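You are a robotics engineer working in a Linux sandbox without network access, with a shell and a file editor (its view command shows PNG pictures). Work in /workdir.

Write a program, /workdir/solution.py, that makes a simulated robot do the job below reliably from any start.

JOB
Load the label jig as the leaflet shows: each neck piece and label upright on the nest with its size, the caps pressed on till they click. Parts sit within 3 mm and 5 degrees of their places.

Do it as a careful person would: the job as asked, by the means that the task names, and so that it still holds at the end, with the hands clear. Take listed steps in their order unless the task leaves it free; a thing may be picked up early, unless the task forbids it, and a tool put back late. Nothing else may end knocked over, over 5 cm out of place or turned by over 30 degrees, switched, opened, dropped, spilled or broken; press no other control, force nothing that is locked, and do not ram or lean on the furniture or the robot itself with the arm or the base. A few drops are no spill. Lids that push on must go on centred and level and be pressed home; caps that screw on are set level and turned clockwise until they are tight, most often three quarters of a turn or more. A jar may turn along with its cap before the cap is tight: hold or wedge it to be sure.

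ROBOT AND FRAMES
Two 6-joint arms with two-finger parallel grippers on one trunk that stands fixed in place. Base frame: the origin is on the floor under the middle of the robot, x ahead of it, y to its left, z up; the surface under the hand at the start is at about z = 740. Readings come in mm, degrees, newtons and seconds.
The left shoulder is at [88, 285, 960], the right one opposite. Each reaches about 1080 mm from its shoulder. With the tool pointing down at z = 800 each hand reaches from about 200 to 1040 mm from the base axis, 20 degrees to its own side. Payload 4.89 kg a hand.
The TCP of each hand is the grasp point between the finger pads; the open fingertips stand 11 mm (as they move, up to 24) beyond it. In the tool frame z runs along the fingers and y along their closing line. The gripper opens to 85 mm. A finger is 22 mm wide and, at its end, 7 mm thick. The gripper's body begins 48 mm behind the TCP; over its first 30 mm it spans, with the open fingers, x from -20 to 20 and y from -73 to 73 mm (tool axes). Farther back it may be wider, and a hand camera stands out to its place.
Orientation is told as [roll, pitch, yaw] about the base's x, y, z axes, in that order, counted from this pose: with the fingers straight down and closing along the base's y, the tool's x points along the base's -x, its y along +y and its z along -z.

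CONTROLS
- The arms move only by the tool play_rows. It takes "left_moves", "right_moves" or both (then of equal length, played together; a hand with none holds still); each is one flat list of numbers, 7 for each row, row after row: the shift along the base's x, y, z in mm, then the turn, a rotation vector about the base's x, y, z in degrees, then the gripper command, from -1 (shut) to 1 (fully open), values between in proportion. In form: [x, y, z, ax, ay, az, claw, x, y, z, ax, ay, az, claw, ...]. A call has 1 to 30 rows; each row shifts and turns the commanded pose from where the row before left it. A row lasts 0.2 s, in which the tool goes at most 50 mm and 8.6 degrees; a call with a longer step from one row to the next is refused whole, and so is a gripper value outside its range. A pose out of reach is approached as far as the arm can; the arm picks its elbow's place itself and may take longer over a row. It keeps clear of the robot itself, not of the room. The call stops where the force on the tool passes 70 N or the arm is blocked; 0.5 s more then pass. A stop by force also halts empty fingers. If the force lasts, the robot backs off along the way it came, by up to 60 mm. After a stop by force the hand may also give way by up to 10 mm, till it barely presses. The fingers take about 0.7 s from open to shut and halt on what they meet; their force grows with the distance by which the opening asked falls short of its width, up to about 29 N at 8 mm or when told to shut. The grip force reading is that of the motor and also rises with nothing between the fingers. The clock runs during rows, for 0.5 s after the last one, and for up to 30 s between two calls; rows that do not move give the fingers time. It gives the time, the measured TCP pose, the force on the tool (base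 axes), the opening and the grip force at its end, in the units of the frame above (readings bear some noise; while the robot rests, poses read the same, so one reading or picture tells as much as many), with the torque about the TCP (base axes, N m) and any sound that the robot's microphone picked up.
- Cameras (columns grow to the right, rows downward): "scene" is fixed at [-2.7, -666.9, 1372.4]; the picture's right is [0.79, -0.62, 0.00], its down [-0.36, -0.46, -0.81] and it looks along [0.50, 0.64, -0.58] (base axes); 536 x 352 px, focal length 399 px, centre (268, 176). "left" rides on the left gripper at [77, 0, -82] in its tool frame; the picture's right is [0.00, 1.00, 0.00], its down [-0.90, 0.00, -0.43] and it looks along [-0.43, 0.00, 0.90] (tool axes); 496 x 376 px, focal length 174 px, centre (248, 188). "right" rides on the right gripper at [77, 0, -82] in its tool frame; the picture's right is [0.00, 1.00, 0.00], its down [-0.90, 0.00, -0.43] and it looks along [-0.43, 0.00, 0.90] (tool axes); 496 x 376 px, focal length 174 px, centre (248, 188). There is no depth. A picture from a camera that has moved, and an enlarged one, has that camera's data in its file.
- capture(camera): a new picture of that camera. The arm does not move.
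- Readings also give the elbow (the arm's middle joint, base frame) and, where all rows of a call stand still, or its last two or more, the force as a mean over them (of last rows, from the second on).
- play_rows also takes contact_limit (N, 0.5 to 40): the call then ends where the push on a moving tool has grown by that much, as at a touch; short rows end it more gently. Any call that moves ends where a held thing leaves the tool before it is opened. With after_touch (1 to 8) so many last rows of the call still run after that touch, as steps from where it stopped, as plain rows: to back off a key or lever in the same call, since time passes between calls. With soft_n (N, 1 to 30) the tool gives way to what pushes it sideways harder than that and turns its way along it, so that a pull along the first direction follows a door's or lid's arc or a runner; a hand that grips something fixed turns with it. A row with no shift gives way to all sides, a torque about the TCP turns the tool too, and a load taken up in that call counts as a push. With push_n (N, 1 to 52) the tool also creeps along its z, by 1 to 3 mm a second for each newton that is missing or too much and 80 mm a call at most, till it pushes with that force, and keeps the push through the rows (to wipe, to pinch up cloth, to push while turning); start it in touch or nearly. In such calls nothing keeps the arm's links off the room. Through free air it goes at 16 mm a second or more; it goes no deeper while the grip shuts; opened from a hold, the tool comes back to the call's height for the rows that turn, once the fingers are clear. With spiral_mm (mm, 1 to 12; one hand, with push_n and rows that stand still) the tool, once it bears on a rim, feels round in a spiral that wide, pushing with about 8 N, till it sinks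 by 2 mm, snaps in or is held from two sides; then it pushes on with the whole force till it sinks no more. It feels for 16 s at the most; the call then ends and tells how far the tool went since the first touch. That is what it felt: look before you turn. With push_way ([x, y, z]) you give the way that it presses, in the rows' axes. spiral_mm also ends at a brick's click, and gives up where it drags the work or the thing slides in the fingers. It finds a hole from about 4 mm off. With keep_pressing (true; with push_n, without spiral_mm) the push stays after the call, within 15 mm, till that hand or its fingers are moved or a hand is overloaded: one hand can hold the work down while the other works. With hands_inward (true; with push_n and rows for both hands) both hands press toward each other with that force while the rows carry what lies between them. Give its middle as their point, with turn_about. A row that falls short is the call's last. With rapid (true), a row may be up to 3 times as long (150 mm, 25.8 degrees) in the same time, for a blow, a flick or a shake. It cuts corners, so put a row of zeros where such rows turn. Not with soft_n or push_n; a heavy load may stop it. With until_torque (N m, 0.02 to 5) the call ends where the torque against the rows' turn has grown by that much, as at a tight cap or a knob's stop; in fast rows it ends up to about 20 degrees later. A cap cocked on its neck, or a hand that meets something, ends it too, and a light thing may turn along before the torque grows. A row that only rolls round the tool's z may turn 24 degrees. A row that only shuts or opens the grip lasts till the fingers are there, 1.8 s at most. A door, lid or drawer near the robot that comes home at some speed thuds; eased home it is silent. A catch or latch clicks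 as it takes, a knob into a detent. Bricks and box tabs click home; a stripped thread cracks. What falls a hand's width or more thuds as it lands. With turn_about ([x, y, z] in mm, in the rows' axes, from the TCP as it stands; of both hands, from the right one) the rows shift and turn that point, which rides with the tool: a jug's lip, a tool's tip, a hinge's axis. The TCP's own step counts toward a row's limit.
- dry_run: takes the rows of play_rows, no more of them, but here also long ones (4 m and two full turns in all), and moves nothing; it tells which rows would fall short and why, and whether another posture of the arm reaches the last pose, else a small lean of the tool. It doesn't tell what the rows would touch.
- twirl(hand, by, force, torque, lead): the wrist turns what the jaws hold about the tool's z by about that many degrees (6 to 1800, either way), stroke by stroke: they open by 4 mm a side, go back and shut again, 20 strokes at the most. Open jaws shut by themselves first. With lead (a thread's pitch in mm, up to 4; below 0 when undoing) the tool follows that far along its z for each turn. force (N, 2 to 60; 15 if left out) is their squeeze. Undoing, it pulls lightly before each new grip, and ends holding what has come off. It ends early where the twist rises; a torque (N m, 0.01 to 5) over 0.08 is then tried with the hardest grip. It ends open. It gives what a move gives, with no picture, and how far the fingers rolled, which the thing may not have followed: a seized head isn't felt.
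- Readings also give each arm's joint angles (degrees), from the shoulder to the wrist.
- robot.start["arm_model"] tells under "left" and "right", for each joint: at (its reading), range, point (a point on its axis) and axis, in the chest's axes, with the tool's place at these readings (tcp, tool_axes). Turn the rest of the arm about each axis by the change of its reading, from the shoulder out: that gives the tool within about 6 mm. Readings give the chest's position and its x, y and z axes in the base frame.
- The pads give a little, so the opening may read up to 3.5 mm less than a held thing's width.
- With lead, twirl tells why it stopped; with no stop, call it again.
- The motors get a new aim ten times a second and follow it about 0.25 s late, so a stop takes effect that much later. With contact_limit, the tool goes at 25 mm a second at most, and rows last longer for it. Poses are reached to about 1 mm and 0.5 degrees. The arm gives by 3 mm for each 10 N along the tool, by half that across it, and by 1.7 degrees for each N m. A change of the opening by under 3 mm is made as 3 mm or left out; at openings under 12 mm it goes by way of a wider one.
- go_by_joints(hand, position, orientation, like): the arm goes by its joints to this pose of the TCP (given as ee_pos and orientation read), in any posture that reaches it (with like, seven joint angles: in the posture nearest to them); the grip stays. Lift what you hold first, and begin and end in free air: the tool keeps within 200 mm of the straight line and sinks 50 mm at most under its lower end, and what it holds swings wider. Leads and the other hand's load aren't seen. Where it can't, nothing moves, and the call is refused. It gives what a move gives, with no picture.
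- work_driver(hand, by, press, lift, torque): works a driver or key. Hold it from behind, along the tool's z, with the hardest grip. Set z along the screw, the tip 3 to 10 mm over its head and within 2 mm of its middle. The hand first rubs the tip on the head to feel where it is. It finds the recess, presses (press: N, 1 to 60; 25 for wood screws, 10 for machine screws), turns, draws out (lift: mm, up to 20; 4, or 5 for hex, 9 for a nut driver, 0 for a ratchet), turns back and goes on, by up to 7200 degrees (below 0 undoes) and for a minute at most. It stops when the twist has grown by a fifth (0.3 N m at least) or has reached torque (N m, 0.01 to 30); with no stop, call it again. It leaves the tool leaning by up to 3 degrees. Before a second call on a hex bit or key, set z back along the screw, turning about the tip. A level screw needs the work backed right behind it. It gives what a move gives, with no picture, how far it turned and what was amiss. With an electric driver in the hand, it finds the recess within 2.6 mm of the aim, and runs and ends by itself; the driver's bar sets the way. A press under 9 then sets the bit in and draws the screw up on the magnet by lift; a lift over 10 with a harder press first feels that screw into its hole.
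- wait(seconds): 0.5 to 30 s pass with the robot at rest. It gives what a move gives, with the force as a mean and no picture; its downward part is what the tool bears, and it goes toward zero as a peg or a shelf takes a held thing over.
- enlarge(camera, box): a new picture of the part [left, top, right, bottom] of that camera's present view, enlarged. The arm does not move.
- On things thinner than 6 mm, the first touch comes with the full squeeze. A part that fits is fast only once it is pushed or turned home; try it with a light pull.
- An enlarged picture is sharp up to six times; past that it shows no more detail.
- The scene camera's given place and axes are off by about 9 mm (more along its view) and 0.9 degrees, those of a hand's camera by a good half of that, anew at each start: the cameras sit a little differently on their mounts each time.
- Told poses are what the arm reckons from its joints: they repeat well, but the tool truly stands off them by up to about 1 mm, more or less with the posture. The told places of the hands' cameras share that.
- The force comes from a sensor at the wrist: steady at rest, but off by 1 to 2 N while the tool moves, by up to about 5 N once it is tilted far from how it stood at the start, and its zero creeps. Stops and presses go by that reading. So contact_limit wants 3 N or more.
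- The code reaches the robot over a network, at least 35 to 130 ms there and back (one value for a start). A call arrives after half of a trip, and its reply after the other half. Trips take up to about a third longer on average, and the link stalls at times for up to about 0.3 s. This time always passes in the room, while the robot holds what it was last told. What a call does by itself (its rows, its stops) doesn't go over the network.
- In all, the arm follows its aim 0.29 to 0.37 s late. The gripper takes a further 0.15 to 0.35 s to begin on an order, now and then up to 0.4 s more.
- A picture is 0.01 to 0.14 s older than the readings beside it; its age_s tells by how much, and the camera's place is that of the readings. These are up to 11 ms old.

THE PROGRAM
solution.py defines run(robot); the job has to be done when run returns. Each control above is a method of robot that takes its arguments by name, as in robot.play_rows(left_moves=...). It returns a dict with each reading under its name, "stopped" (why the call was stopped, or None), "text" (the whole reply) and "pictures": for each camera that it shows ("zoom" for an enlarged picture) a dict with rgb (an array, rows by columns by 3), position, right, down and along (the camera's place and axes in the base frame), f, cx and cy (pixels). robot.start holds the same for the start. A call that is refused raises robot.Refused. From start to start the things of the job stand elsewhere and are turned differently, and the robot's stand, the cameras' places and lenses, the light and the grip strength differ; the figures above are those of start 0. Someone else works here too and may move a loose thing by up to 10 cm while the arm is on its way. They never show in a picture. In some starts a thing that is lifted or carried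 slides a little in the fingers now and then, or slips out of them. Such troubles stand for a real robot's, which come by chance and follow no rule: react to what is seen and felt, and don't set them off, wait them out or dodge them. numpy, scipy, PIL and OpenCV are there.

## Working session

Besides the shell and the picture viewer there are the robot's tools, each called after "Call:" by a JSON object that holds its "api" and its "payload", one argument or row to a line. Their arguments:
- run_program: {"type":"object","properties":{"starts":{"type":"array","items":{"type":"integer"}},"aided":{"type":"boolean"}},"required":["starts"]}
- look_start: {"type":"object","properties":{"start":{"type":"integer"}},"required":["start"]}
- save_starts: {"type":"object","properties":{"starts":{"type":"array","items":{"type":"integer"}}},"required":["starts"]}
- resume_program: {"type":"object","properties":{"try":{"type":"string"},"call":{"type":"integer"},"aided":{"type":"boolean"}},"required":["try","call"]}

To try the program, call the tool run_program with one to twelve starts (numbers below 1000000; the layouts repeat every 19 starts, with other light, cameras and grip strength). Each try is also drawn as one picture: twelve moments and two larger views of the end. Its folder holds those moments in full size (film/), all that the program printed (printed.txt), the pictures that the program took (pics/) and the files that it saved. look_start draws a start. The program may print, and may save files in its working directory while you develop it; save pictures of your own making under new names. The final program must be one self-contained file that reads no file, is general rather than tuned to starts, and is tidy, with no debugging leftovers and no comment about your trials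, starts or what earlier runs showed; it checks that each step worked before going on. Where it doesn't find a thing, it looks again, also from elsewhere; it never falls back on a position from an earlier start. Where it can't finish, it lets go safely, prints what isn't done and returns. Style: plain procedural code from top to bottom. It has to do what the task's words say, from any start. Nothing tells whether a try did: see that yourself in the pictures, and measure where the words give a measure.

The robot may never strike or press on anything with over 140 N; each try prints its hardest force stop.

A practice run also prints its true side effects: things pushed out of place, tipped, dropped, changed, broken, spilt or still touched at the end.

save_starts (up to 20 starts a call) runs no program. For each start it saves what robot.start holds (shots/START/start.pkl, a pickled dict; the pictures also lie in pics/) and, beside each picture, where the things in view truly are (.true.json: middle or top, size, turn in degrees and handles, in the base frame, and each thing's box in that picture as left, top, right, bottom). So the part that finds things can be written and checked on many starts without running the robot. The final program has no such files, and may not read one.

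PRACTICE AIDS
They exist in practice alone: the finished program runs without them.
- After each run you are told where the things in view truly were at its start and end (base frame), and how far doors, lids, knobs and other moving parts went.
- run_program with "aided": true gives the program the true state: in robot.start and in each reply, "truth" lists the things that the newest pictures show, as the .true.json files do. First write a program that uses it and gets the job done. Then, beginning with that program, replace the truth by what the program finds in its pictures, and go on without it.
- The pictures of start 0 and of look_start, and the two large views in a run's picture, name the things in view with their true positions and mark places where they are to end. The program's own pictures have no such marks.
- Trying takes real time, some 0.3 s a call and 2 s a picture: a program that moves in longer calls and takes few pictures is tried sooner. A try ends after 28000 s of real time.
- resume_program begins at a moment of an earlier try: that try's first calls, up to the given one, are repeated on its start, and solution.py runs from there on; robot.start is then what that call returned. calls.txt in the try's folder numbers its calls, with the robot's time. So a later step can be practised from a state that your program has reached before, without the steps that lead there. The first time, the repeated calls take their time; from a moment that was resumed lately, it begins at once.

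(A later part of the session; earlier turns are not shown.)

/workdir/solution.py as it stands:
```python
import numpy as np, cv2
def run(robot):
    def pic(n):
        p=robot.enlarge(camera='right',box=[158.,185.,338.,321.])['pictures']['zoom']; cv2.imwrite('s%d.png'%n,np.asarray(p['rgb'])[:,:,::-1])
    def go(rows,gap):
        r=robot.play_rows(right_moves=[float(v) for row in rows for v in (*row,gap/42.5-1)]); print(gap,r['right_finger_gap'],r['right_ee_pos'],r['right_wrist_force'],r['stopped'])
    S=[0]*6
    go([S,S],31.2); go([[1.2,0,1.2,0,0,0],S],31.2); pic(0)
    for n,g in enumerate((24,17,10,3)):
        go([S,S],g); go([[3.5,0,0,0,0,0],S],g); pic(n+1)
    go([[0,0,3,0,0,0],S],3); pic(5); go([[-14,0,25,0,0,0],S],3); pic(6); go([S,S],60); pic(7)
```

```bash
cd /workdir && sed -n 1,430p src/c_work.py
```

```text
# ---------------------------------------------------------------- finding the loose parts

# For each kind, in the leaflet's order: the hand; the height that it mostly lies at, over the jig's top;
# over the part's underside the height of the fingertips, the least height of a finger's corner, and at its
# place the height of what is under the fingers; the grip's y; the openings to come down with, to squeeze
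# to, that are read in the hold, and to let go with; how far off it may be in the fingers (see fit).
KINDS = {
    "pad": dict(hand="left", level=-4, tips=2.5, corner=1.5, floor=0, y=0,
                wide=67, shut=48, held=54.5, loose=64, slack=(8, 0.5, 2, 1, 4, 1)),
    "neck piece": dict(hand="left", level=3, tips=-3, corner=-5.5, floor=0, y=-2.8,
                       wide=60, shut=43.5, held=48.4, loose=56, slack=(8, 1.5, 1.5, 5, 3, 2)),
    "guide": dict(hand="right", level=3, tips=7, corner=4.5, floor=3, y=0,
                  wide=32, shut=0, held=13.9, loose=28, slack=(8, 0.4, 2, 0.6, 3, 0.6)),
    "cap": dict(hand="right", level=-4, tips=8.5, corner=4, floor=0, y=0,
                wide=27, shut=0, held=17.2, loose=26, slack=(5, 0.4, 2, 0.01, 3, 1)),
    "label": dict(hand="right", level=3, tips=-4.3, corner=-5.8, floor=3, y=0,
                  wide=37, shut=25, held=28.1, loose=34, slack=(8, 0.6, 1.5, 1.5, 3, 2)),
}
SURVEY = [(-130, 300), (30, 300), (-130, 0), (30, 0), (-260, 250), (-130, 520), (30, 520), (-130, -250), (30, -250)]
THIN = ("neck piece", "label")
HOVER = 40.0


def places(kind):
    """The places for a kind of part: the size that each takes, if it matters, and its pose in the jig."""
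    nests = list(zip(world["sizes"], STICKERS))
    if kind == "pad":
        return [(None, pose(x + STICKER_TO_NEST, y, 0, -90)) for _, (x, y) in nests]
    if kind == "neck piece":
        return [(size, pose(x + STICKER_TO_NEST, y, 8, -90)) for size, (x, y) in nests]
    if kind == "guide":
        return [(None, pose(x + STICKER_TO_WINDOW, 0, 9.5, -90)) for _, (x, y) in nests if y > 0]
    if kind == "cap":
        return [(None, pose(x + STICKER_TO_WINDOW, np.sign(y) * POST_Y, 12.5)) for _, (x, y) in nests]
    return [(size, pose(x + STICKER_TO_WINDOW, y, 9.5, -90)) for size, (x, y) in nests]


def place_pose(kind, index):
    return world["plate"][KINDS[kind]["hand"]] @ places(kind)[index][1]


def parts_of(kind, placed=None):
    return [part for part in world["parts"]
            if part["kind"] == kind and placed in (None, part["place"] is not None)]


def forget(gone):
    world["parts"] = [part for part in world["parts"] if not any(part is other for other in gone)]


def fixtures(hand):
    """The table, the trays with their rests, and the bare jig."""
    plate = world["plate"][hand]
    found = [solid(world["room"], (-245, 450), (-800, 800), (-40, -PLATE_HEIGHT)),
             solid(plate, (-95, 95), (-140, 140), (-PLATE_HEIGHT, 0))]
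    for side, tray in world["tray"].items():
        found += [block(raised(tray, -8), 0, 0, *TRAY_HALF, 8), *(block(tray, *rest, 7) for rest in RESTS[side])]
    for (x, y), (wall_x, wall_y, *half), end in itertools.product(STICKERS, NEST_WALLS, (-1, 1)):
        found.append(block(plate, x + STICKER_TO_NEST + wall_x, y + end * wall_y, *half, 5))
    return found + [block(plate, *post[:2, 3], 4, 4, POST_TOP) for _, post in places("cap")]


def surroundings(part):
    """All that stands or lies round a part."""
    others = [block(levelled(other["T"]) if other["place"] is not None else other["T"], *box, 2)
              for other in world["parts"] if other is not part for box in BULK[other["kind"]]]
    return world["furniture"] + fixtures(KINDS[part["kind"]]["hand"]) + others


def footprint(kind, grown=0.0, spacing=2):
    """Points all over a part's underside, in its seat."""
    x, y = np.meshgrid(*(np.linspace(-half, half, int(2 * half / spacing) + 1) for half in extent(kind)[:2] + grown))
    inside = in_neck(x, y, grown) | (kind != "neck piece")
    return np.stack([x, y, 0 * x], -1)[inside]


def settle_height(part, within):
    """Set a level part's height to that of what is under it, if it is seen so near."""
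    seat = seat_of(part)
    misses = ground(terrain(surroundings(part)), carry(seat, footprint(part["kind"], -1))) - seat[2, 3]
    if abs(misses).min() < within and tilt_of(seat) < 1:
        part["T"] = raised(part["T"], misses[abs(misses).argmin()])


def is_new(kind, T):
    """Whether a part seen there is one more, and within the bounds of the work."""
    x, y, _ = carry(inverse(world["room"]), T[:3, 3])
    known = parts_of(kind) + (parts_of("guide") if kind == "cap" else [])
    return (-255 < x < 180 and (y > -440 or x < -20) and len(parts_of(kind)) < len(places(kind))
            and all(apart(T, part["T"]) > SEARCH[kind][5] for part in known))


def survey(wanted):
    """Look for the loose parts of a kind and for their neighbours, farther afield till all are found."""
    hand = KINDS[wanted]["hand"]
    kinds = [wanted] + {"pad": ["neck piece"], "cap": ["label"]}.get(wanted, [])
    forget([part for kind in kinds for part in parts_of(kind, placed=False)])
    spots = [carry(world["room"], [x, SIDE[hand] * y, 0]) for x, y in SURVEY]
    if world["lost_at"] is not None:
        spots.insert(0, np.array([*world["lost_at"][:2], spots[0][2]]))
    doubtful = []
    for number, centre in enumerate(spots):
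        missing = [kind for kind in kinds if len(parts_of(kind)) < len(places(kind))]
        if not missing or wanted not in missing and number > 1 or number > 4 and parts_of(wanted, placed=False):
            break
        if stand_over(hand, centre, 340):
            view = look(hand)
            for kind in missing:
                for T in spot(view, kind, centre + [0, 0, KINDS[kind]["level"]], 200)[:10]:
                    part = is_new(kind, T) and recognise(look_at_part(hand, kind, T), kind, T[:3, 3], 12)
                    if part and is_new(kind, part["T"]):
                        settle_height(part, 5)
                        (world["parts"] if part["support"] > 0.7 else doubtful).append(part)
        if number >= 3:
            doubtful = admit_doubtful(wanted, doubtful)
    world["lost_at"] = None
    if not parts_of(wanted, placed=False):
        raise Trouble(f"no loose {wanted} was found")


def admit_doubtful(kind, doubtful):
    """Look closer at the likeliest of the doubtful finds, and take up those that prove to be parts."""
    for part in sorted((part for part in doubtful if part["kind"] == kind), key=lambda part: -part["support"])[:4]:
        if is_new(kind, part["T"]) and all(apart(part["T"], T) > 15 for T in world["false"]):
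            if examine(part):
                world["parts"].append(part)
            else:
                world["false"].append(part["T"])
    return []


def lose(part, how="is not where it was"):
    """Give a part up for lost, so that all loose ones of its kind are looked for anew."""
    world["lost_at"] = (hand_pose(KINDS[part["kind"]]["hand"]) if part is world["held"] else part["T"])[:3, 3]
    forget([part, *parts_of(part["kind"], placed=False)])
    raise Trouble(f"a {part['kind']} {how}")


def examine(part):
    """Look at a part from three sides to tell just how it lies. Tells whether it is there."""
    kind, hand = part["kind"], KINDS[part["kind"]]["hand"]
    middle, views = middle_of(part), []
    for aside in ((0, -95, 0), (0, 95, 0), (-70, 0, 0)):
        if stand_over(hand, middle + aside, 185):
            views.append(look_at_part(hand, kind, seat_of(part), 22))
    if len(views) < 2:
        return False
    best = part["T"], 0
    for height in (0, 8, -8):
        if kind == "cap":
            found = spot(views[-1], kind, middle + [0, 0, height - CAP_HEIGHT / 2], 18)
            fitted = fit_cap(views, raised(found[0], CAP_HEIGHT / 2)[:3, 3]) if found else best
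        else:
            leans = [pose(), *(pose(0, 0, 0, 0, *lean) for lean in ((12, 0), (-12, 0), (0, 15), (0, -15)))]
            starts = [raised(part["T"], height), *(raised(levelled(part["T"]), height) @ lean for lean in leans)]
            fitted = best_fit(views, kind, part["size"], starts, (10, 10, 10, 10, 20, 20))
        best = max(best, fitted, key=lambda result: result[1])
        if best[1] > 0.75:
            break
    if best[1] > 0.55:
        part.update(T=best[0], examined=True)
        settle_height(part, 1.2)
    return best[1] > 0.55


def look_again(hand, part):
    """Update a part's pose from where the hand is."""
    kind = part["kind"]
    view = look_at_part(hand, kind, part["T"])
    slack = (10, 10, 0.1, 10, 0.1, 0.1) if part.get("examined") else LOOSE_SLACK
    if kind == "cap":
        slack = (1, 3.5, 3.5, 0.01, 3, 8) if is_lying(part) else (3.5, 3.5, 1, 0.01, 1, 1)
    T, support = fit([view], kind, part["size"], part["T"], slack)
    if support < (0.38 if kind == "cap" else 0.6):
        found = kind != "cap" and recognise(look_at_part(hand, kind, part["T"], 45), kind, part["T"][:3, 3], 30)
        if not found or found["support"] < 0.6 or found["size"] != part["size"]:
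            lose(part)
        T = found["T"]
    part["T"] = T


# ---------------------------------------------------------------- taking and putting

def seat_of(part):
    """The frame that grips are told in: the part's own, but level under a cap, with x along a lying one."""
    T = part["T"]
    if part["kind"] != "cap":
        return T if tilt_of(T) > (2 if part.get("examined") else 4) else levelled(T)
    yaw = np.degrees(np.arctan2(T[1, 2], T[0, 2])) if is_lying(part) else 0
    return pose(*middle_of(part) - [0, 0, CAP_HEIGHT / 2], yaw)


def is_lying(cap):
    return abs(cap["T"][2, 2]) < 0.7


def grip_at(kind, turn, pitch, along=0.0, wider=0.0, cost=0.0, **other):
    """A way to grip: the kind's figures, a cost, and the hand's pose in the part's seat."""
    grip = dict(KINDS[kind], **other)
    grip.update({gap: grip[gap] + wider for gap in ("wide", "shut", "held", "loose")})
    lean = np.sin(np.radians(pitch))
    tips = max(grip["tips"], grip["corner"] + 11 * abs(lean))
    G = pose(0, grip["y"], tips, turn) @ pose(along - 4 * lean, pitch=pitch) @ pose(z=finger_reach(grip["held"]))
    return dict(grip, cost=cost + abs(pitch) + abs(along), pose=G)


def grips_for(part):
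    """The ways to grip a part."""
    kind = part["kind"]
    if kind in THIN:
        return free_pinches(part)
    if kind != "cap":
        return [grip_at(kind, turn, pitch) for turn in (0, 180) for pitch in (0, 10, 20, 30, 45, 57)]
    ways = [(turn, {}) for turn in range(-150, 151, 15)]
    if is_lying(part):
        ways = [(turn, {} if turn % 180 else dict(tips=3.5, corner=2)) for turn in (-90, 90, 0, 180)]
    return [grip_at(kind, turn, pitch, along, cost=-pitch / 2, **other)
            for turn, other in ways for pitch in (0, 10, 20, 30, 45) for along in (0, -4, 4, -8, 8)]


def fingertips(narrow, wide):
    """Points on the ends of the fingers, which shut from one opening to the other."""
    return np.array([(x, side * y, z - finger_reach(narrow)) for side in (-1, 1) for x in np.linspace(-12, 12, 7)
                     for z, inner, outer in ((0, 1.5, 5.5), (3, 0, 8), (10, 0, 16), (20, 0, 16))
                     for y in np.linspace(narrow / 2 + inner, wide / 2 + outer, 4)])


def pinches(part, frame):
    """The ways to pinch a thin part, anywhere along its edges, told in the frame, and the points of their fingertips.

    A grip's spare is how much higher it may be with enough of both edges still on the flat of the fingers.
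    """
    kind, lying, grips = part["kind"], inverse(frame) @ seat_of(part), []
    for turn, pitch, along in itertools.product((0, 180, 90, -90), (0, 10, 20, 30, 45, -30), range(-36, 37, 3)):
        if kind == "label":
            length, width = (LABEL_HALF_LENGTH[part["size"]], 14.25)[::-1 if turn % 180 else 1]
            grip = grip_at(kind, turn, pitch, along, wider=2 * (width - 14.25), cost=25 * bool(turn % 180))
        elif turn % 180 == 0 and abs(along) < 25:
            length, width, bend = 35, 24, 0.32 * (-along if turn else along)
            grip = grip_at(kind, turn + bend, pitch, along, -0.004 * along ** 2, y=-2.8 + 0.0036 * along ** 2)
        else:
            continue
        edges = [[(x, y, extent(kind)[2] - 0.3) for x in grid(length, 1)] for y in (-width, width)]
        edges = carry(inverse(grip["pose"]) @ lying @ pose(yaw=turn), edges)
        bites = np.sort(np.where(abs(edges[..., 0]) < 11, edges[..., 2] + finger_reach(grip["held"]), 0))
        if bites[:, -6].min() > 2.4 and abs(yaw_of(pose(yaw=-90) @ grip["pose"])) < 150:
            cost = grip["cost"] + 2 * max(0, 14 - (bites > 2.4).sum(1).min())
            grips.append(dict(grip, cost=cost, spare=bites[:, -6].min() - 2.4))
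    return grips, np.array([carry(grip["pose"], fingertips(grip["held"], grip["wide"])) for grip in grips])


def sunk(heights, T, points):
    """How deep each of these sets of points, in the frame T, reaches into the ground."""
    points = carry(T, points)
    return (ground(heights, points) - points[..., 2]).max(-1).clip(0)


def free_pinches(part):
    """The pinches that have room for the fingertips beside and under the edges, and that have not failed twice."""
    seat, heights, free = seat_of(part), terrain(surroundings(part)), []
    for frame in [seat] + [levelled(seat)] * (tilt_of(seat) > 1):
        grips, tips = pinches(part, frame)
        for grip, lift, crowded in zip(grips, *(sunk(ndimage.maximum_filter(heights, n), frame, tips) for n in (1, 5))):
            G = raised(frame @ grip["pose"], lift)
            if lift < grip["spare"] and failures(G) < 2:
                cost = grip["cost"] + 30 * (crowded > grip["spare"]) + 40 * max(0, 1.2 + lift - grip["spare"])
                free.append(dict(grip, pose=inverse(seat) @ G, cost=cost, by_feel=lift > 0))
    return free


def choose(hand, options, solids):
    """The number of the cheapest (cost, pose, opening) that keeps clear and that the arm can come down to."""
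    ranked = []
    for number, (cost, G, gap) in enumerate(options):
        hull = hand_hull(gap)
        lowest = carry(G, hull[:, :3])[:, 2].min()
        near = [box for box in solids if box["top"] > lowest + 0.5]
        if abs(yaw_of(G)) < 160 and fits(G, hull, near):
            crowding = (np.maximum(7 - clearances(G, hull, near), 0) ** 2).sum()
            turning = abs(yaw_of(G)) / 20 + abs(yaw_of(G) - yaw_of(hand_pose(hand))) / 60
            ranked.append((cost + crowding / 2 + turning, number))
    for _, number in sorted(ranked):
        if route(hand, raised(options[number][1], HOVER), options[number][1]):
            return number
    raise Trouble(f"the {hand} hand finds no way to {np.round(options[0][1][:3, 3])}")


def holds(part):
    grip = part["grip"]
    gap = reading(grip["hand"], "finger_gap")
    return not world["slipped"] and max(grip["shut"] + 1.5, grip["held"] - 3.5) < gap < grip["held"] + 3.5


def check_hold(part):
    if not holds(part):
        lose(part, "is not in the fingers")


def failures(G):
    """How often a grip has failed with the fingertips about as they stand at G, whichever way round."""
    corners = list(itertools.product((-11, 11), (-15, 15), [-23]))
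    return sum(np.linalg.norm(abs(carry(inverse(G) @ bad, corners)) - [11, 15, 23], axis=1).max() < 6.5
               for bad in world["failed"])


def take(part, grips):
    """Come over a part, look once more, grip it and lift it."""
    kind, seat = part["kind"], seat_of(part)
    hand = KINDS[kind]["hand"]
    options = [(grip["cost"] + 60 * failures(G), G, grip["wide"]) for grip in grips for G in [seat @ grip["pose"]]]
    solids = [box for box in surroundings(part) if kind not in THIN or box["top"] > seat[2, 3] + 8]
    grip = grips[choose(hand, options, solids)]
    travel(hand, raised(seat @ grip["pose"], HOVER), gap=grip["wide"])
    look_again(hand, part)
    settle_height(part, 1.2 if part.get("examined") and kind in THIN else 2.5)
    goal = seat_of(part) @ grip["pose"]
    if apart(seat, seat_of(part)) > 10 or abs(wrap(yaw_of(seat) - yaw_of(seat_of(part)))) > 10:
        raise Trouble(f"the {kind} has been moved")
    felt = lower(hand, goal, beyond=1.5, force=3) if grip.get("by_feel") else lower(hand, goal, step=4)
    if felt > 2:
        world["failed"].append(goal)
        raise Trouble(f"the fingers met something beside the {kind}")
    if grip.get("by_feel"):
        move(hand, raised(goal, felt + 3), raised(goal, felt + 0.4), step=2)
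    set_gap(hand, grip["shut"])
    if kind == "cap" and tilt_of(part["T"]) < 30:
        part["T"] = pose(*part["T"][:3, 3], yaw_of(goal))
    part.update(grip=grip, in_hand=inverse(hand_pose(hand)) @ part["T"], home=part["T"])
    world.update(held=part, slipped=False)
    if holds(part):
        rise(hand, 13 if kind == "label" else HOVER)
    if not holds(part):
        world["failed"].append(goal)
    check_hold(part)


def release(part):
    """Open the fingers, at first by a little for a thin part, which clings to them, and rise."""
    grip = part["grip"]
    part["T"] = hand_pose(grip["hand"]) @ part["in_hand"]
    if part["kind"] in THIN:
        set_gap(grip["hand"], grip["held"] + 3.1)
    set_gap(grip["hand"], grip["loose"])
    world["held"] = None
    rise(grip["hand"], HOVER)


def measure_in_hand(part):
    """See how the part sits in the fingers."""
    kind = part["kind"]
    hand = KINDS[kind]["hand"]
    check_hold(part)
    expected = hand_pose(hand) @ part["in_hand"]
    if kind == "guide":
        near = np.sign(carry(inverse(part["in_hand"]), CAMERA_IN_HAND)[0])
        view = look_at(hand, carry(expected, list(itertools.product((near * 15, near * 105), (-28, 28), [3]))))
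    else:
        view = look_at_part(hand, kind, expected)
    in_sight = 0.2 if kind == "cap" else 0.45
    T, support = fit([view], kind, part["size"], expected, KINDS[kind]["slack"], in_sight)
    if support < 0.75:
        slack = np.multiply(KINDS[kind]["slack"], (2, 2, 3, 2, 5, 2))
        starts = [expected @ pose(x, pitch=pitch) for x in (0, -8, 8) for pitch in (0, -12, 12)]
        other = best_fit([view], kind, part["size"], starts, slack, in_sight)
        T, support = other if other[1] > support + 0.1 else (T, support)
    if support < 0.45:
        raise Trouble(f"the {kind} is not seen clearly in the fingers")
    part["in_hand"] = inverse(hand_pose(hand)) @ T


def touching_pose(part, T):
    """The hand's pose that has the part at T, raised to where the fingers rest on what is under them."""
    grip = part["grip"]
    G = T @ inverse(part["in_hand"])
    lowest = carry(G, hand_hull(grip["held"])[:, :3])[:, 2].min()
    return raised(G, max(0, T[2, 3] + grip["floor"] - lowest))


def bring_label(label, goal):
    """Carry a label low and crosswise along the lane between the guides, where it cannot fall into a gap."""
    hand, solids = label["grip"]["hand"], surroundings(label)
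    plate, grip = world["plate"][hand], inverse(label["in_hand"])
    start, end = (inverse(plate) @ G @ label["in_hand"] for G in (hand_pose(hand), goal))
    across = min((0, 180), key=lambda yaw: abs(yaw_of(plate @ pose(yaw=yaw) @ grip)))
    lane = [(LANE_X, np.clip(T[1, 3], -190, 190)) for T in (start, end)] + [end[:2, 3]]
    if apart(start, end) < 30 or max(start[1, 3], end[1, 3]) < -170:
        lane = []
    corners = carry(label["in_hand"], footprint("label")[::7])
    hull = np.concatenate([hand_hull(label["grip"]["held"]), np.pad(corners, ((0, 0), (0, 1)))]) + [0, 0, 0, 4.5]
    for height in np.maximum((21, 32, 48), end[2, 3]):
        way = [at_height(start, max(start[2, 3], height)), *(pose(*at, height, across) for at in lane),
               at_height(end, height), end]
        way = [hand_pose(hand), *(plate @ T @ grip for T in way)]
        legs = [rows_between(A, B, 40, 23) + [STILL] for A, B in zip(way, way[1:])]
        fine = [row for A, B in zip(way, way[1:]) for row in rows_between(A, B, 6)]
        rows = [row for leg in legs if np.abs(np.sum(leg, 0)).max() > 0.9 for row in leg] or [STILL]
        if all(fits(G, hull, solids) for G in poses_along(way[0], fine)) and not short_rows(hand, rows[:30]):
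            play(hand, rows, rapid=True)
            return check_hold(label)
    return travel(hand, goal)


def held_squarely(label):
    """Whether a label is held by its long edges and about its middle, as it has to be to go into a window."""
    tips = carry(inverse(label["in_hand"]), [0, 0, -finger_reach(label["grip"]["held"])])
    return label["grip"]["held"] < 40 and abs(tips[0]) < 12.5


def shelve(label):
    """Lay the held label where it can be pinched squarely: on a free rest, or across the lane."""
    grip, solids = label["grip"], surroundings(label)
    hand, heights = grip["hand"], ndimage.maximum_filter(terrain(solids), 5) + 1.2
    seats = [world["tray"][hand] @ pose(x, y, 7, yaw) for x, y, *_ in RESTS[hand][:4] for yaw in (-90, 90)]
    seats += [world["plate"][hand] @ pose(LANE_X, y, 12.5, yaw) for y in (-60, 60) for yaw in (0, 180)]
    others = [other["T"] for other in parts_of("label", placed=False) if other is not label]
    seats = [seat for seat in seats if all(apart(seat, T) > 55 for T in others)]

    def option(seat):
        G = seat @ inverse(label["in_hand"])
        lift = sunk(heights, G, fingertips(grip["held"], grip["loose"]))
        return 5 * lift + apart(G, hand_pose(hand)) / 10, raised(G, lift), grip["loose"]
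    seat = seats[choose(hand, [option(seat) for seat in seats], solids)]
    bring_label(label, raised(option(seat)[1], 5))
    measure_in_hand(label)
    lower(hand, option(seat)[1], force=3)
    release(label)
    label["T"] = seat


def put(part, index):
```

```bash
cd /workdir && sed -n 431,839p src/c_work.py
```

```text
    """Carry the held part over its place, see how it is held, and lower it till it touches down."""
    kind, grip = part["kind"], part["grip"]
    hand = grip["hand"]
    turns = {"pad": (0, 180), "guide": (0, 180), "cap": range(0, 360, 30)}.get(kind, (0,))
    options = [(0, touching_pose(part, place_pose(kind, index) @ pose(yaw=turn)), grip["loose"]) for turn in turns]
    turn = pose(yaw=turns[choose(hand, options, surroundings(part))])
    goal = touching_pose(part, place_pose(kind, index) @ turn)
    if kind == "label":
        bring_label(part, raised(goal, 5))
    else:
        travel(hand, raised(goal, 30))
    if follow_jig(hand):
        travel(hand, raised(touching_pose(part, place_pose(kind, index) @ turn), 30))
    for x, y in ((0, 0), (0, 0), (0.9, 0), (-0.9, 0), (0, 0.9), (0, -0.9)):
        if (x, y) == (0, 0):
            measure_in_hand(part)
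        goal = touching_pose(part, pose(x, y) @ place_pose(kind, index) @ turn)
        height = lower(hand, goal, beyond=4, force=10 if kind in ("guide", "cap") else 4)
        check_hold(part)
        if height < {"pad": 1.8, "cap": 4.5}.get(kind, 3):
            release(part)
            return
        move(hand, raised(goal, 16), step=10)
    raise Trouble(f"the {kind} does not go down into its place")


def let_go(hand):
    """Put what the hand holds back where it came from, or else down where it is, and rise clear."""
    part = world["held"]
    if part is not None and holds(part):
        goal = part["home"] @ inverse(part["in_hand"])
        try:
            travel(hand, raised(goal, HOVER))
            lower(hand, goal, beyond=0.5)
        except Trouble:
            if holds(part):
                lower(hand, at_height(hand_pose(hand), TABLE_Z + 15), step=4)
        if holds(part):
            return release(part)
    if part is not None:
        world["lost_at"] = hand_pose(hand)[:3, 3]
        forget([part, *parts_of(part["kind"], placed=False)])
        set_gap(hand, max(part["grip"]["loose"], reading(hand, "finger_gap") + 6))
    world["held"] = None
    rise(hand, max(10, SAFE_Z - hand_pose(hand)[2, 3]))


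# ---------------------------------------------------------------- the caps

TURN_FROM, TURN_TO = 57, -33


def turning_grip(turn, pitch):
    return grip_at("cap", turn, pitch, tips=0, corner=1.3)


def set_down(cap, grips):
    """Set the held cap down, by one of these grips, where the guides lay and where it can be turned over."""
    seats = [world["tray"]["right"] @ pose(x, y, 0, yaw)
             for x in (-5, -45, 35) for y in (-50, -80) for yaw in range(-90, 91, 30)]
    obstacles = [box for box in surroundings(cap) if box["top"] > seats[0][2, 3] + 3]
    leaning = turning_grip(0, TURN_FROM)["pose"]
    free = [seat for seat in seats if all(apart(seat, other["T"]) > 55 for other in world["parts"] if other is not cap)
            and clearances(seat @ leaning, hand_hull(30), obstacles).min() > 8]
    while free:
        number = choose("right", [(0, seat @ grip, 28) for seat in free for grip in grips], obstacles)
        seat = free.pop(number // len(grips))
        if route("right", raised(seat @ leaning, HOVER), seat @ leaning):
            goal = seat @ grips[number % len(grips)]
            travel("right", raised(goal, HOVER))
            check_hold(cap)
            lower("right", goal, beyond=12)
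            release(cap)
            cap["on_bench"] = True
            return
    raise Trouble("there is no room to turn the cap over")


def right_cap(cap):
    """Bring a cap that lies or is upside down a step nearer to standing: into the open, then a quarter turn a time."""
    turns = (0,) if is_lying(cap) else range(-120, 121, 30)
    if cap.pop("on_bench", False):
        take(cap, [turning_grip(turn, TURN_FROM) for turn in turns])
        set_down(cap, [turning_grip(0, TURN_TO)["pose"]])
    else:
        take(cap, grips_for(cap))
        in_seat = inverse(seat_of(cap)) @ cap["T"] @ inverse(cap["in_hand"])
        set_down(cap, [pose(yaw=turn) @ in_seat for turn in turns])


def press_cap(index, clicks):
    """Press the cap home with the shut fingertips, harder and harder till it has clicked."""
    top = raised(place_pose("cap", index), CAP_HEIGHT + finger_reach(0))
    travel("right", raised(top, 15), gap=0)
    set_gap("right", 0)
    if abs(lower("right", top, beyond=2) - 1.5) > 3.5:
        raise Trouble("the cap does not stand on its post")
    for force in (15, 28, 40, 51):
        play("right", [STILL] * 6, push_n=force)
        if world["clicks"] > clicks or index in world["clicked"]:
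            world["clicked"].add(index)
            break
    else:
        print("A cap was pressed as hard as can be, but no click was heard.")
    move("right", raised(top, HOVER), step=20)


# ---------------------------------------------------------------- thin parts that lie flat

NECK_PRESS = pose(0, -5, 0, 90), 50
HANG = 1.7


def shifted(way, by, turn=0.0):
    return pose(yaw=way) @ pose(by, yaw=turn - way)


def pusher(way, edge):
    """The pose of leaning fingertips whose sharp sides push an edge, so far from the middle, this way."""
    return pose(yaw=way) @ pose(-edge, pitch=20) @ pose(-11)


def slides(kind):
    """The ways to slide a thin part: the fingertips' pose in its seat, their opening, and its poses step by step.

    A neck piece follows fingertips that press on it. A label has to be pushed by its edge.
    """
    if kind == "label":
        sides = [(0, 28.5, 12), (180, 28.5, 12), (90, 14.3, 30), (270, 14.3, 30)]
        pushes = [(*side, bend) for side in sides for bend in (0, 1, -1, 3, -3, 7, -7) if abs(bend) < side[2] / 3]
        pushes += [(way, edge, 0, 0) for way, edge, _ in sides]
        moves = [(pusher(way, edge), gap, shifted(way, 3, bend)) for way, edge, gap, bend in pushes]
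    else:
        steps = [shifted(way, 3) for way in range(0, 360, 30)] + [pose(yaw=3), pose(yaw=-3)]
        moves = [(*NECK_PRESS, step) for step in steps]
    return [(fingers, gap, np.array([np.linalg.matrix_power(step, n) for n in range(31)]))
            for fingers, gap, step in moves]


def stepped_back(fingers):
    """Where fingertips come down to slide a part: a little behind its edge, if they lean to push it."""
    return fingers if tilt_of(fingers) < 1 else at_height(fingers @ pose(-2.5), fingers[2, 3])


def trace_slide(heights, T, body, fingers, gap, steps):
    """Follow a slide from the level pose T, as far as nothing is in the way; body: the part's underside in T.

    Gives for each step the pose, how low the fingertips can stay, whether the part lies flat, and whether it is borne.
    """
    way = T @ steps
    under = ground(heights, carry(way, body)) - T[2, 3]
    flat = (under < 0.9).all(1)
    tips = carry(stepped_back(fingers), fingertips(gap, gap) * [0.9, 1, 1] + [0, 0, finger_reach(gap)])
    floor = (ground(heights, carry(way, tips)) - tips[:, 2] + tips[:, 2].min()).max(1)
    floor = np.maximum(np.maximum.accumulate(floor), T[2, 3] - HANG)
    edge = body[np.argsort(np.linalg.norm(body[:, :2] - fingers[:2, 3], axis=1))[:3], 2].min()
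    free = ((under < body[:, 2] + 1.2).all(1) & (flat | ~np.maximum.accumulate(flat))
            & (floor < T[2, 3] + edge + (0.9 if tilt_of(fingers) > 1 else 2.4)))
    angles = np.radians(range(0, 360, 10))
    reaches = body[:, :2] @ [np.cos(angles), np.sin(angles)]
    borne = np.where(under[..., None] > -0.9, reaches, 0).max(1).min(1) > 5.5
    count = np.logical_and.accumulate(free).sum()
    return way[:count], floor[:count], flat[:count], borne[:count]


def plan_slides(part, place):
    """Yield first slides, best first, of ways that lead a thin part to where it can be pinched or to its place."""
    kind, heights = part["kind"], terrain(surroundings(part))
    seat, moves = seat_of(part), slides(kind)
    body = carry(seat, footprint(kind, -1.5, 4 if kind == "label" else 7))
    level = ground(heights, body[body[:, 2] < body[:, 2].min() + 1.5]).max()
    start = at_height(levelled(seat), min(level, body[:, 2].min() + 1.5))
    body = carry(inverse(start), body)
    body[:, 2] = body[:, 2].clip(0) * (tilt_of(seat) > 1)
    if kind == "label" and apart(start, place) < 20 and abs(wrap(yaw_of(start) - yaw_of(place))) < 50:
        yield from window_slides(seat, start, place, heights, body, moves)
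    yield from search_slides(dict(part, T=start), heights, body, moves)


def window_slides(seat, start, place, heights, body, moves):
    """Yield slides that bring a label on the guide nearer to its window, or else sweep it off the window's rim."""
    def error(T):
        return np.linalg.norm((carry(T, body) - carry(place, body))[:, :2], axis=1).mean()

    nudges = [(error(way[n]), fingers, gap, way[:n + 1], floor[n]) for fingers, gap, steps in moves
              for way, floor, _, _ in [trace_slide(heights, start, body, fingers, gap, steps)]
              for n in range(1, len(way)) if error(way[n]) < error(start) - 2]
    yield from (nudge[1:] for nudge in sorted(nudges, key=lambda nudge: nudge[0])[:12])
    rim = raised(place, KINDS["label"]["floor"])
    points = carry(inverse(rim) @ seat, footprint("label"))
    sides = [(-carry(pose(yaw=-way), points)[:, 0].min() - edge, way, edge, gap)
             for way, edge, gap in ((0, 28.5, 19), (180, 28.5, 19), (90, 14.3, 42), (270, 14.3, 42))]
    out, way, edge, gap = max(sides)
    if out > 2 and points[:, 2].max() > -1.5:
        yield pusher(way, edge), gap, [rim @ shifted(way, 0.5 - out), rim @ shifted(way, 1)], rim[2, 3]


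def search_slides(part, heights, body, moves):
    """Yield the first slides of the shortest ways that leave a part so far over an edge that it can be pinched."""
    start = part["T"]
    costs, tips = map(np.array, zip(*((grip["cost"], points[::3] + [0, 0, grip["spare"] - 1])
                                      for grip, points in zip(*pinches(part, start))
                                      if grip["cost"] < 60 and abs(yaw_of(grip["pose"]) - 45) < 60)))
    roomy = ndimage.maximum_filter(heights, 3)
    to_edge = ndimage.distance_transform_edt(ndimage.maximum_filter(heights, 25) > start[2, 3] - 5)
    queue, known, order = [(0, 0, 0, start, None, False)], set(), itertools.count(1)
    while queue and len(known) < 20000:
        _, _, cost, T, first, arrived = heapq.heappop(queue)
        if arrived:
            yield first
            continue
        for fingers, gap, steps in moves:
            way, floor, flat, borne = trace_slide(heights, T, body * [1, 1, first is None], fingers, gap, steps)
            for n in range(1, len(way)):
                cell, turned = tuple(np.round([*way[n][:2, 3] / 3, yaw_of(way[n]) / 6])), n * abs(yaw_of(steps[1]))
                if flat[n] and not borne[n] or turned > 60:
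                    break
                if flat[n] and cell not in known:
                    known.add(cell)
                    overhangs = (ground(heights, carry(way[n], body)) < T[2, 3] - 3).mean() > 0.15
                    free = costs[sunk(roomy, way[n], tips) == 0] if overhangs else []
                    if len(free) or n % 4 == 0 or n == len(way) - 1:
                        spent = cost + 30 + n + turned / 3
                        rank = spent + min(free, default=55 + 1.2 * ground(to_edge, way[n][:3, 3]))
                        opening = first or (fingers, gap, way[:n + 1], floor[n])
                        heapq.heappush(queue, (rank, next(order), spent, way[n], opening, len(free) > 0))


def slide(part, fingers, gap, way, floor):
    """Bring the fingertips down by feel and slide a thin part through the poses of the way. Tells whether it could."""
    hand, pushed = KINDS[part["kind"]]["hand"], part["kind"] == "label"
    tips = [raised(T, floor - way[0][2, 3]) for T in (way[0] @ stepped_back(fingers), *(T @ fingers for T in way[1:]))]
    paths = [[T @ pose(z=finger_reach(gap), yaw=turn) for T in tips] for turn in (0, 180)]
    paths = (path for path in sorted(paths, key=lambda path: max(abs(yaw_of(G)) for G in path))
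             if all(fits(G, hand_hull(gap), world["furniture"]) for G in path))
    path = next((path for path in paths if route(hand, raised(path[0], 15), path[0], path[-1])), None)
    if path is None:
        return False
    travel(hand, raised(path[0], 15), gap=gap)
    set_gap(hand, gap)
    hanging = floor < way[0][2, 3] - HANG + 0.01
    felt = lower(hand, path[0], beyond=0 if hanging else 2.5, force=3)
    if felt > 2.5:
        raise Trouble(f"the fingers met something at the {part['kind']}")
    depth = 0 if hanging else 0.7 if felt < -1.9 else (0.8 if pushed else 1.5) - felt
    move(hand, raised(path[0], 1.5))
    for lift in (0, 0.6, 1.2, 1.8):
        nearest = min(range(len(path)), key=lambda n: apart(path[n], hand_pose(hand)))
        rest = [raised(G, lift - depth) for G in path[max(0, nearest - 1):]]
        if not move(hand, *rest, step=5, contact_limit=3.5 if hanging or felt < -1.9 else 9):
            break
    part["T"] = way[-1]
    rise(hand, HOVER)
    return True


def nudge_neck(piece, place):
    """Slide a neck piece that lies on its pad to its place, and a little on, since it lags behind the fingers."""
    seat = levelled(piece["T"])
    way = at_height(inverse(seat) @ place, 0)
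    lag = pose(*way[:2, 3] / max(np.hypot(*way[:2, 3]), 1.5) * 1.1, 0, np.clip(yaw_of(way), -1.8, 1.8))
    slide(piece, *NECK_PRESS, [seat, seat @ levelled(way) @ lag], seat[2, 3] + 1.5)


def work_free(part, place):
    """Slide a thin part that cannot be pinched where it lies a step toward where it can."""
    plans = itertools.islice(plan_slides(part, place), 30)
    if not any(slide(part, *plan) for plan in plans):
        raise Trouble(f"the {part['kind']} lies where it can neither be pinched nor slid")


# ---------------------------------------------------------------- the job

def off_place(part, index):
    """How far a part is from a place: level distance, height and turn."""
    kind = part["kind"]
    error = inverse(place_pose(kind, index)) @ part["T"]
    turn = 0 if kind == "cap" else wrap(yaw_of(error), 180 if kind in ("pad", "guide") else 360)
    return np.array([np.hypot(*error[:2, 3]), abs(error[2, 3]), max(abs(turn), tilt_of(error))])


def sits(part, index):
    limits = {"neck piece": (1.7, 1.2, 2.7), "label": (3, 1.5, 5)}.get(part["kind"], (2.5, 2.5, 3.5))
    return all(off_place(part, index) < limits)


def confirm(part, index):
    """Look whether the part sits at its place, and note that it does."""
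    kind = part["kind"]
    hand, place = KINDS[kind]["hand"], place_pose(kind, index)
    part["place"] = None
    slack = (3, 3, 1, 0.01, 1, 1) if kind == "cap" else (6, 6, 1, 6, 1.5, 1.5)
    part["T"], support = fit([look_at_part(hand, kind, place)], kind, part["size"], place, slack)
    if support < 0.5:
        lose(part)
    if not sits(part, index):
        raise Trouble(f"the {kind} does not sit true")
    part["place"] = index
    settle_height(part, 2.5)


def next_part(kind):
    """The loose part to load next: one that lies on the jig or on another first, else the nearest."""
    plate = world["plate"][KINDS[kind]["hand"]]

    def rank(part):
        on_jig = in_box(*carry(inverse(plate), part["T"][:3, 3])[:2], 110, 170)
        tries = sum(apart(part["T"], T) < 20 for T in world["tried"])
        high = part["T"][2, 3] > plate[2, 3] + KINDS[kind]["level"] + 3 and kind != "cap"
        return not part.get("on_bench"), tries // 4, not on_jig, not high, apart(part["T"], plate)
    part = min(parts_of(kind, placed=False), key=rank)
    world["tried"].append(part["T"])
    return part


def next_place(part):
    """The empty place for a part: the one that it is at, else the farthest."""
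    kind = part["kind"]
    filled = [other["place"] for other in parts_of(kind, placed=True)]
    distances = {index: apart(place_pose(kind, index), part["T"]) for index, (size, _) in enumerate(places(kind))
                 if index not in filled and size == part["size"]}
    if not distances:
        lose(part)
    return max(distances, key=lambda index: (distances[index] < 25, distances[index]))


def load_one(kind, wary):
    """Bring one loose part to its place, or a step nearer to it."""
    if not parts_of(kind, placed=False):
        survey(kind)
    part = next_part(kind)
    if (wary or kind == "cap") and not examine(part):
        lose(part)
    index, clicks = next_place(part), world["clicks"]
    if kind == "cap" and tilt_of(part["T"]) > 45:
        return right_cap(part)
    if kind == "neck piece" and all(off_place(part, index) < (25, 1.2, 30)) and not sits(part, index):
        nudge_neck(part, place_pose(kind, index))
    elif not sits(part, index):
        grips = grips_for(part)
        if not grips and not wary:
            raise Trouble(f"there seems to be no room to grip the {kind}")
        if not grips:
            return work_free(part, place_pose(kind, index))
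        take(part, grips)
        if kind == "label" and not held_squarely(part):
            return shelve(part)
        put(part, index)
    elif kind != "cap":
        part["place"] = index
        return
    if kind == "cap":
        press_cap(index, clicks)
    confirm(part, index)


def check_jig(hand):
    stand_over(hand, world["plate"][hand][:3, 3], 230)
    follow_jig(hand)


def load_all(kind):
    """Load all parts of a kind and look them over, trying again after each trouble."""
    hand, troubles, unsure, checked = KINDS[kind]["hand"], [], False, False
    for _ in range(60):
        try:
            if unsure:
                locate_tray(hand)
                check_jig(hand)
                unsure = False
            if len(parts_of(kind, placed=True)) < len(places(kind)):
                load_one(kind, wary=bool(troubles))
            elif checked:
                return
            else:
                checked = True
                check_jig(hand)
                for part in parts_of(kind, placed=True):
                    confirm(part, part["place"])
        except Trouble as trouble:
            print(f"Trying again: {trouble}.")
            let_go(hand)
            troubles.append(str(trouble))
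            unsure = True
            if len(troubles) > 16 or troubles.count(f"no loose {kind} was found") > 1:
                break
    raise Trouble(f"not every {kind} could be loaded")


def run(robot):
    begin(robot)
    undone = list(KINDS)
    try:
        learn_room()
        for kind in KINDS:
            if kind == "guide":
                park("left")
            load_all(kind)
            undone.remove(kind)
    except (Trouble, robot.Refused) as trouble:
        print(f"Stopped: {trouble}.")
    for hand in SIDE:
        try:
            if world["held"] is not None and KINDS[world["held"]["kind"]]["hand"] == hand:
                let_go(hand)
            park(hand)
        except (Trouble, robot.Refused) as trouble:
            print(f"The {hand} hand is not parked: {trouble}.")
    print("Not done: " + ", ".join(kind + "s" for kind in undone) + "." if undone else "The jig is loaded.")
```

```bash
cd /workdir && ls runs | tail -40 | tr '\n' ' '; cat dev/log.py; cat dev/mkresume.py; cat dev/s.py
```

```text
030_start22 030_start23 030_start25 030_start26 030_start27 030_start33 030_start34 031_start16 032_start16 033_start16 034_start23 035_start23 036_start12 036_start17 036_start18 036_start22 036_start27 036_start34 037_start1 037_start2 037_start3 037_start4 037_start5 037_start9 038_start19 038_start21 038_start24 038_start28 038_start29 038_start31 038_start32 038_start35 038_start36 038_start37 038_start45 038_start52 039_start22 040_start22 041_start22 042_start22 

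# ---- dev logging
import pickle, time, os
_count=[0]
def _f(T): return ' '.join('%.1f'%v for v in [*T[:3,3],yaw_of(T),pitch_of(T),np.degrees(np.arcsin(T[2,1]))])
def _rel(T,hand):
    P=world['plate'].get(hand); return _f(inverse(P)@T) if P is not None else _f(T)
_logf=open('log.txt','w')
def LOG(*a): print('%6.1f'%world['reply']['t'],*a,file=_logf,flush=True)
_make_view=make_view
def make_view(picture,camera):
    v=_make_view(picture,camera); _count[0]+=1; v['n']=_count[0]; v['camera']=camera
    d=dict(v); d['white']=world['white'][camera]; d['rgb']=np.asarray(picture['rgb']); d['free']=v['free'].astype(np.uint8); d['plate']=world['plate'].get(camera)
    os.makedirs('v',exist_ok=True); pickle.dump(d,open('v/%03d.pkl'%_count[0],'wb')); return v
_fit=fit; _fits=open('fits.pkl','wb')
def fit(views,kind,size,T,slack,*a):
    r=_fit(views,kind,size,T,slack,*a); import sys
    who=sys._getframe(1).f_code.co_name
    pickle.dump(dict(who=who,views=[v['n'] for v in views],kind=kind,size=size,T0=T,slack=slack,T=r[0],support=r[1]),_fits); _fits.flush()
    if who not in('<genexpr>','best_fit'): LOG('   fit',who,[v['n'] for v in views],kind,size,'|',_rel(r[0],views[0]['camera']),'| d',_f(inverse(T)@r[0]),'| s %.2f'%r[1])
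    return r
_best_fit=best_fit
def best_fit(views,kind,size,starts,slack,*a):
    r=_best_fit(views,kind,size,starts,slack,*a); LOG('   best',[v['n'] for v in views],kind,size,'|',_rel(r[0],views[0]['camera']),'| d',_f(inverse(starts[0])@r[0]),'| s %.2f'%r[1]); return r
_fit_cap=fit_cap
def fit_cap(views,middle):
    T,s=_fit_cap(views,middle); LOG('   cap',[v['n'] for v in views],_rel(T,'right'),'tilt %.0f s %.2f'%(tilt_of(T),s),'bore %.2f %.2f'%(bore_showing(views,T),bore_showing(views,T@pose(z=CAP_HEIGHT,pitch=180)))); return T,s
_lower=lower
def lower(hand,goal,*a,**k):
    h=_lower(hand,goal,*a,**k); LOG('   lower',_rel(goal,hand),'-> %.1f'%h,'err',_f(inverse(goal)@hand_pose(hand)),reading(hand,'wrist_force'),reading(hand,'wrist_torque'),(world['reply']['stopped'] or '')[:30]); return h
_set_gap=set_gap
def set_gap(hand,gap):
    _set_gap(hand,gap); LOG('   gap',gap,reading(hand,'finger_gap'),reading(hand,'gripper_force'))
_play=play
def play(hand,rows,**o):
    r=_play(hand,rows,**o); t=world['reply']['text']
    if 'heard' in t or 'push_n' in o or (r and 'contact_limit' not in o): LOG('   play',o,r,[l for l in t.split('\n') if 'heard' in l],reading(hand,'ee_pos'),reading(hand,'wrist_force'))
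    return r
_sticker=sticker_middle
def sticker_middle(view,plate,index,*a):
    m=_sticker(view,plate,index,*a)
    if a and m is not None: LOG('   sticker',view['n'],index,np.round(m-carry(plate,[*STICKERS[index],0]),1)[:2])
    return m
_jip=jig_in_place
def jig_in_place(v,p):
    r=_jip(v,p)
    if not r: LOG('   jig not confirmed',v['n'])
    return r
def _wrap(name):
    g=globals()[name]
    def h(*a,**k):
        LOG(name,*[(x['kind'],x['size']) if isinstance(x,dict) else x for x in a if isinstance(x,(dict,str,int))],'call',len(_calls),*(['fingers',_f(a[1]),'|',_rel(a[3][0],'right'),'->',_rel(a[3][-1],'right'),'floor %.1f'%(a[4]-752)] if name=='slide' else []))
        try: return g(*a,**k)
        except Trouble as e: LOG('TROUBLE',name,e); raise
    globals()[name]=h
for _n in ('survey','take','put','examine','slide','work_free','nudge_neck','bring_label','shelve','locate_tray','set_down','press_cap','confirm','let_go'): _wrap(_n)
_calls=[]
_load_one=load_one
def load_one(kind,wary):
    os.makedirs('w',exist_ok=True); pickle.dump({k:v for k,v in world.items() if k not in('robot','reply')},open('w/%03d.pkl'%len(_calls),'wb'))
    LOG('== load_one',kind,'call',len(_calls)); return _load_one(kind,wary)
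class _Spy:
    def __init__(s,r): s.r=r; s.start=r.start; s.Refused=r.Refused
    def __getattr__(s,n):
        def f(**k):
            _calls.append(n); return getattr(s.r,n)(**k)
        return f
_run=run
def run(robot):
    _run(_Spy(robot)); LOG('end',{h:(np.round(world['mount'][h],1),_f(world['plate'][h])) for h in world['plate']})
# usage: mkresume.py run call [extra.py]  -> solution.py that goes on from that snapshot
import sys,glob,base64,py_compile
run,call=sys.argv[1],int(sys.argv[2])
src=''.join(open(f).read() for f in sorted(glob.glob('/workdir/src/*.py'))+['/workdir/dev/log.py'])
blob=base64.b64encode(open(f'/workdir/runs/{run}/w/{call:03d}.pkl','rb').read()).decode()
src+=f'''
import base64
_calls+=[0]*{call}
def learn_room():
    world.update(pickle.loads(base64.b64decode("{blob}"))); world.setdefault('failed',[])
def begin(robot): world.update(robot=robot,reply=robot.wait(seconds=0.5),slipped=False); _calls.pop() if 0 else 0
_load_all=load_all
def load_all(kind):
    if len(parts_of(kind,placed=True))<len(places(kind)): _load_all(kind)
'''
for f in sys.argv[3:]: src+=open(f).read()
open('/workdir/solution.py','w').write(src); py_compile.compile('/workdir/solution.py')
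exec(open('/workdir/dev/off.py').read())
d=sorted(glob.glob('/workdir/runs/*'))[-1]
show([cv2.imread(f)[:,:,::-1]*1.4 for f in sorted(glob.glob(d+'/s[0-9]*.png'))],4,k=.7)
```

```bash
cd /workdir && cat solution.py | tail -45; cat dev/story.sh; cat dev/sum.py
```

```text
import numpy as np, cv2
def run(robot):
    def pic(n):
        p=robot.enlarge(camera='right',box=[158.,185.,338.,321.])['pictures']['zoom']; cv2.imwrite('s%d.png'%n,np.asarray(p['rgb'])[:,:,::-1])
    def go(rows,gap):
        r=robot.play_rows(right_moves=[float(v) for row in rows for v in (*row,gap/42.5-1)]); print(gap,r['right_finger_gap'],r['right_ee_pos'],r['right_wrist_force'],r['stopped'])
    S=[0]*6
    go([S,S],31.2); go([[1.2,0,1.2,0,0,0],S],31.2); pic(0)
    for n,g in enumerate((24,17,10,3)):
        go([S,S],g); go([[3.5,0,0,0,0,0],S],g); pic(n+1)
    go([[0,0,3,0,0,0],S],3); pic(5); go([[-14,0,25,0,0,0],S],3); pic(6); go([S,S],60); pic(7)
# usage: story.sh run : the recovery's story
grep -h "DROP\|TROUBLE\|left the tool\| slide \|take (\|fit confirm\|best \[.*,.*\]\|lower\| gap 2[0-9]\.\|gap [456].\.[0-9]* .* [1-9][0-9]\.\|measure_in" runs/$1*/log.txt | grep -v "TROUBLE put\|TROUBLE bring" | sed 's/err .*//; s/| d [^|]*|/|/' | cut -c1-170
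# usage: sum.py run-prefix : short digest of the logs
import sys,glob,re
for d in sorted(glob.glob(f'/workdir/runs/{sys.argv[1]}*')):
    L=open(d+'/log.txt').read().split('\n'); print('##',d.split('/')[-1],L[-2][:7])
    for i,l in enumerate(L):
        f=l.split()
        odd='TROUBLE' in l or 'left the tool' in l or 'jig not' in l or ('play' in l and 'push_n' not in l)
        if 'measure_in_hand' in l and '| d' in l:
            d=list(map(float,l.split('| d')[1].split('|')[0].split())); s=float(f[-1])
            odd|=max(map(abs,d[:3]))>2.2 or max(map(abs,d[3:]))>2.5 or s<.7
        if 'fit confirm' in l:
            d=list(map(float,l.split('| d')[1].split('|')[0].split())); s=float(f[-1])
            odd|=(d[0]**2+d[1]**2)**.5>1.5 or abs(d[2])>1.5 or max(map(abs,d[3:]))>2.2 or s<.62
        if 'look_again' in l and '| d' in l: odd|=float(f[-1])<.7
        if len(f)>1 and f[1]=='lower': odd|=abs(float(l.split('->')[1].split()[0]))>2.1
        if "push_n': 40" in l or "push_n': 51" in l: odd=True
        if odd: print(l[:165])
```

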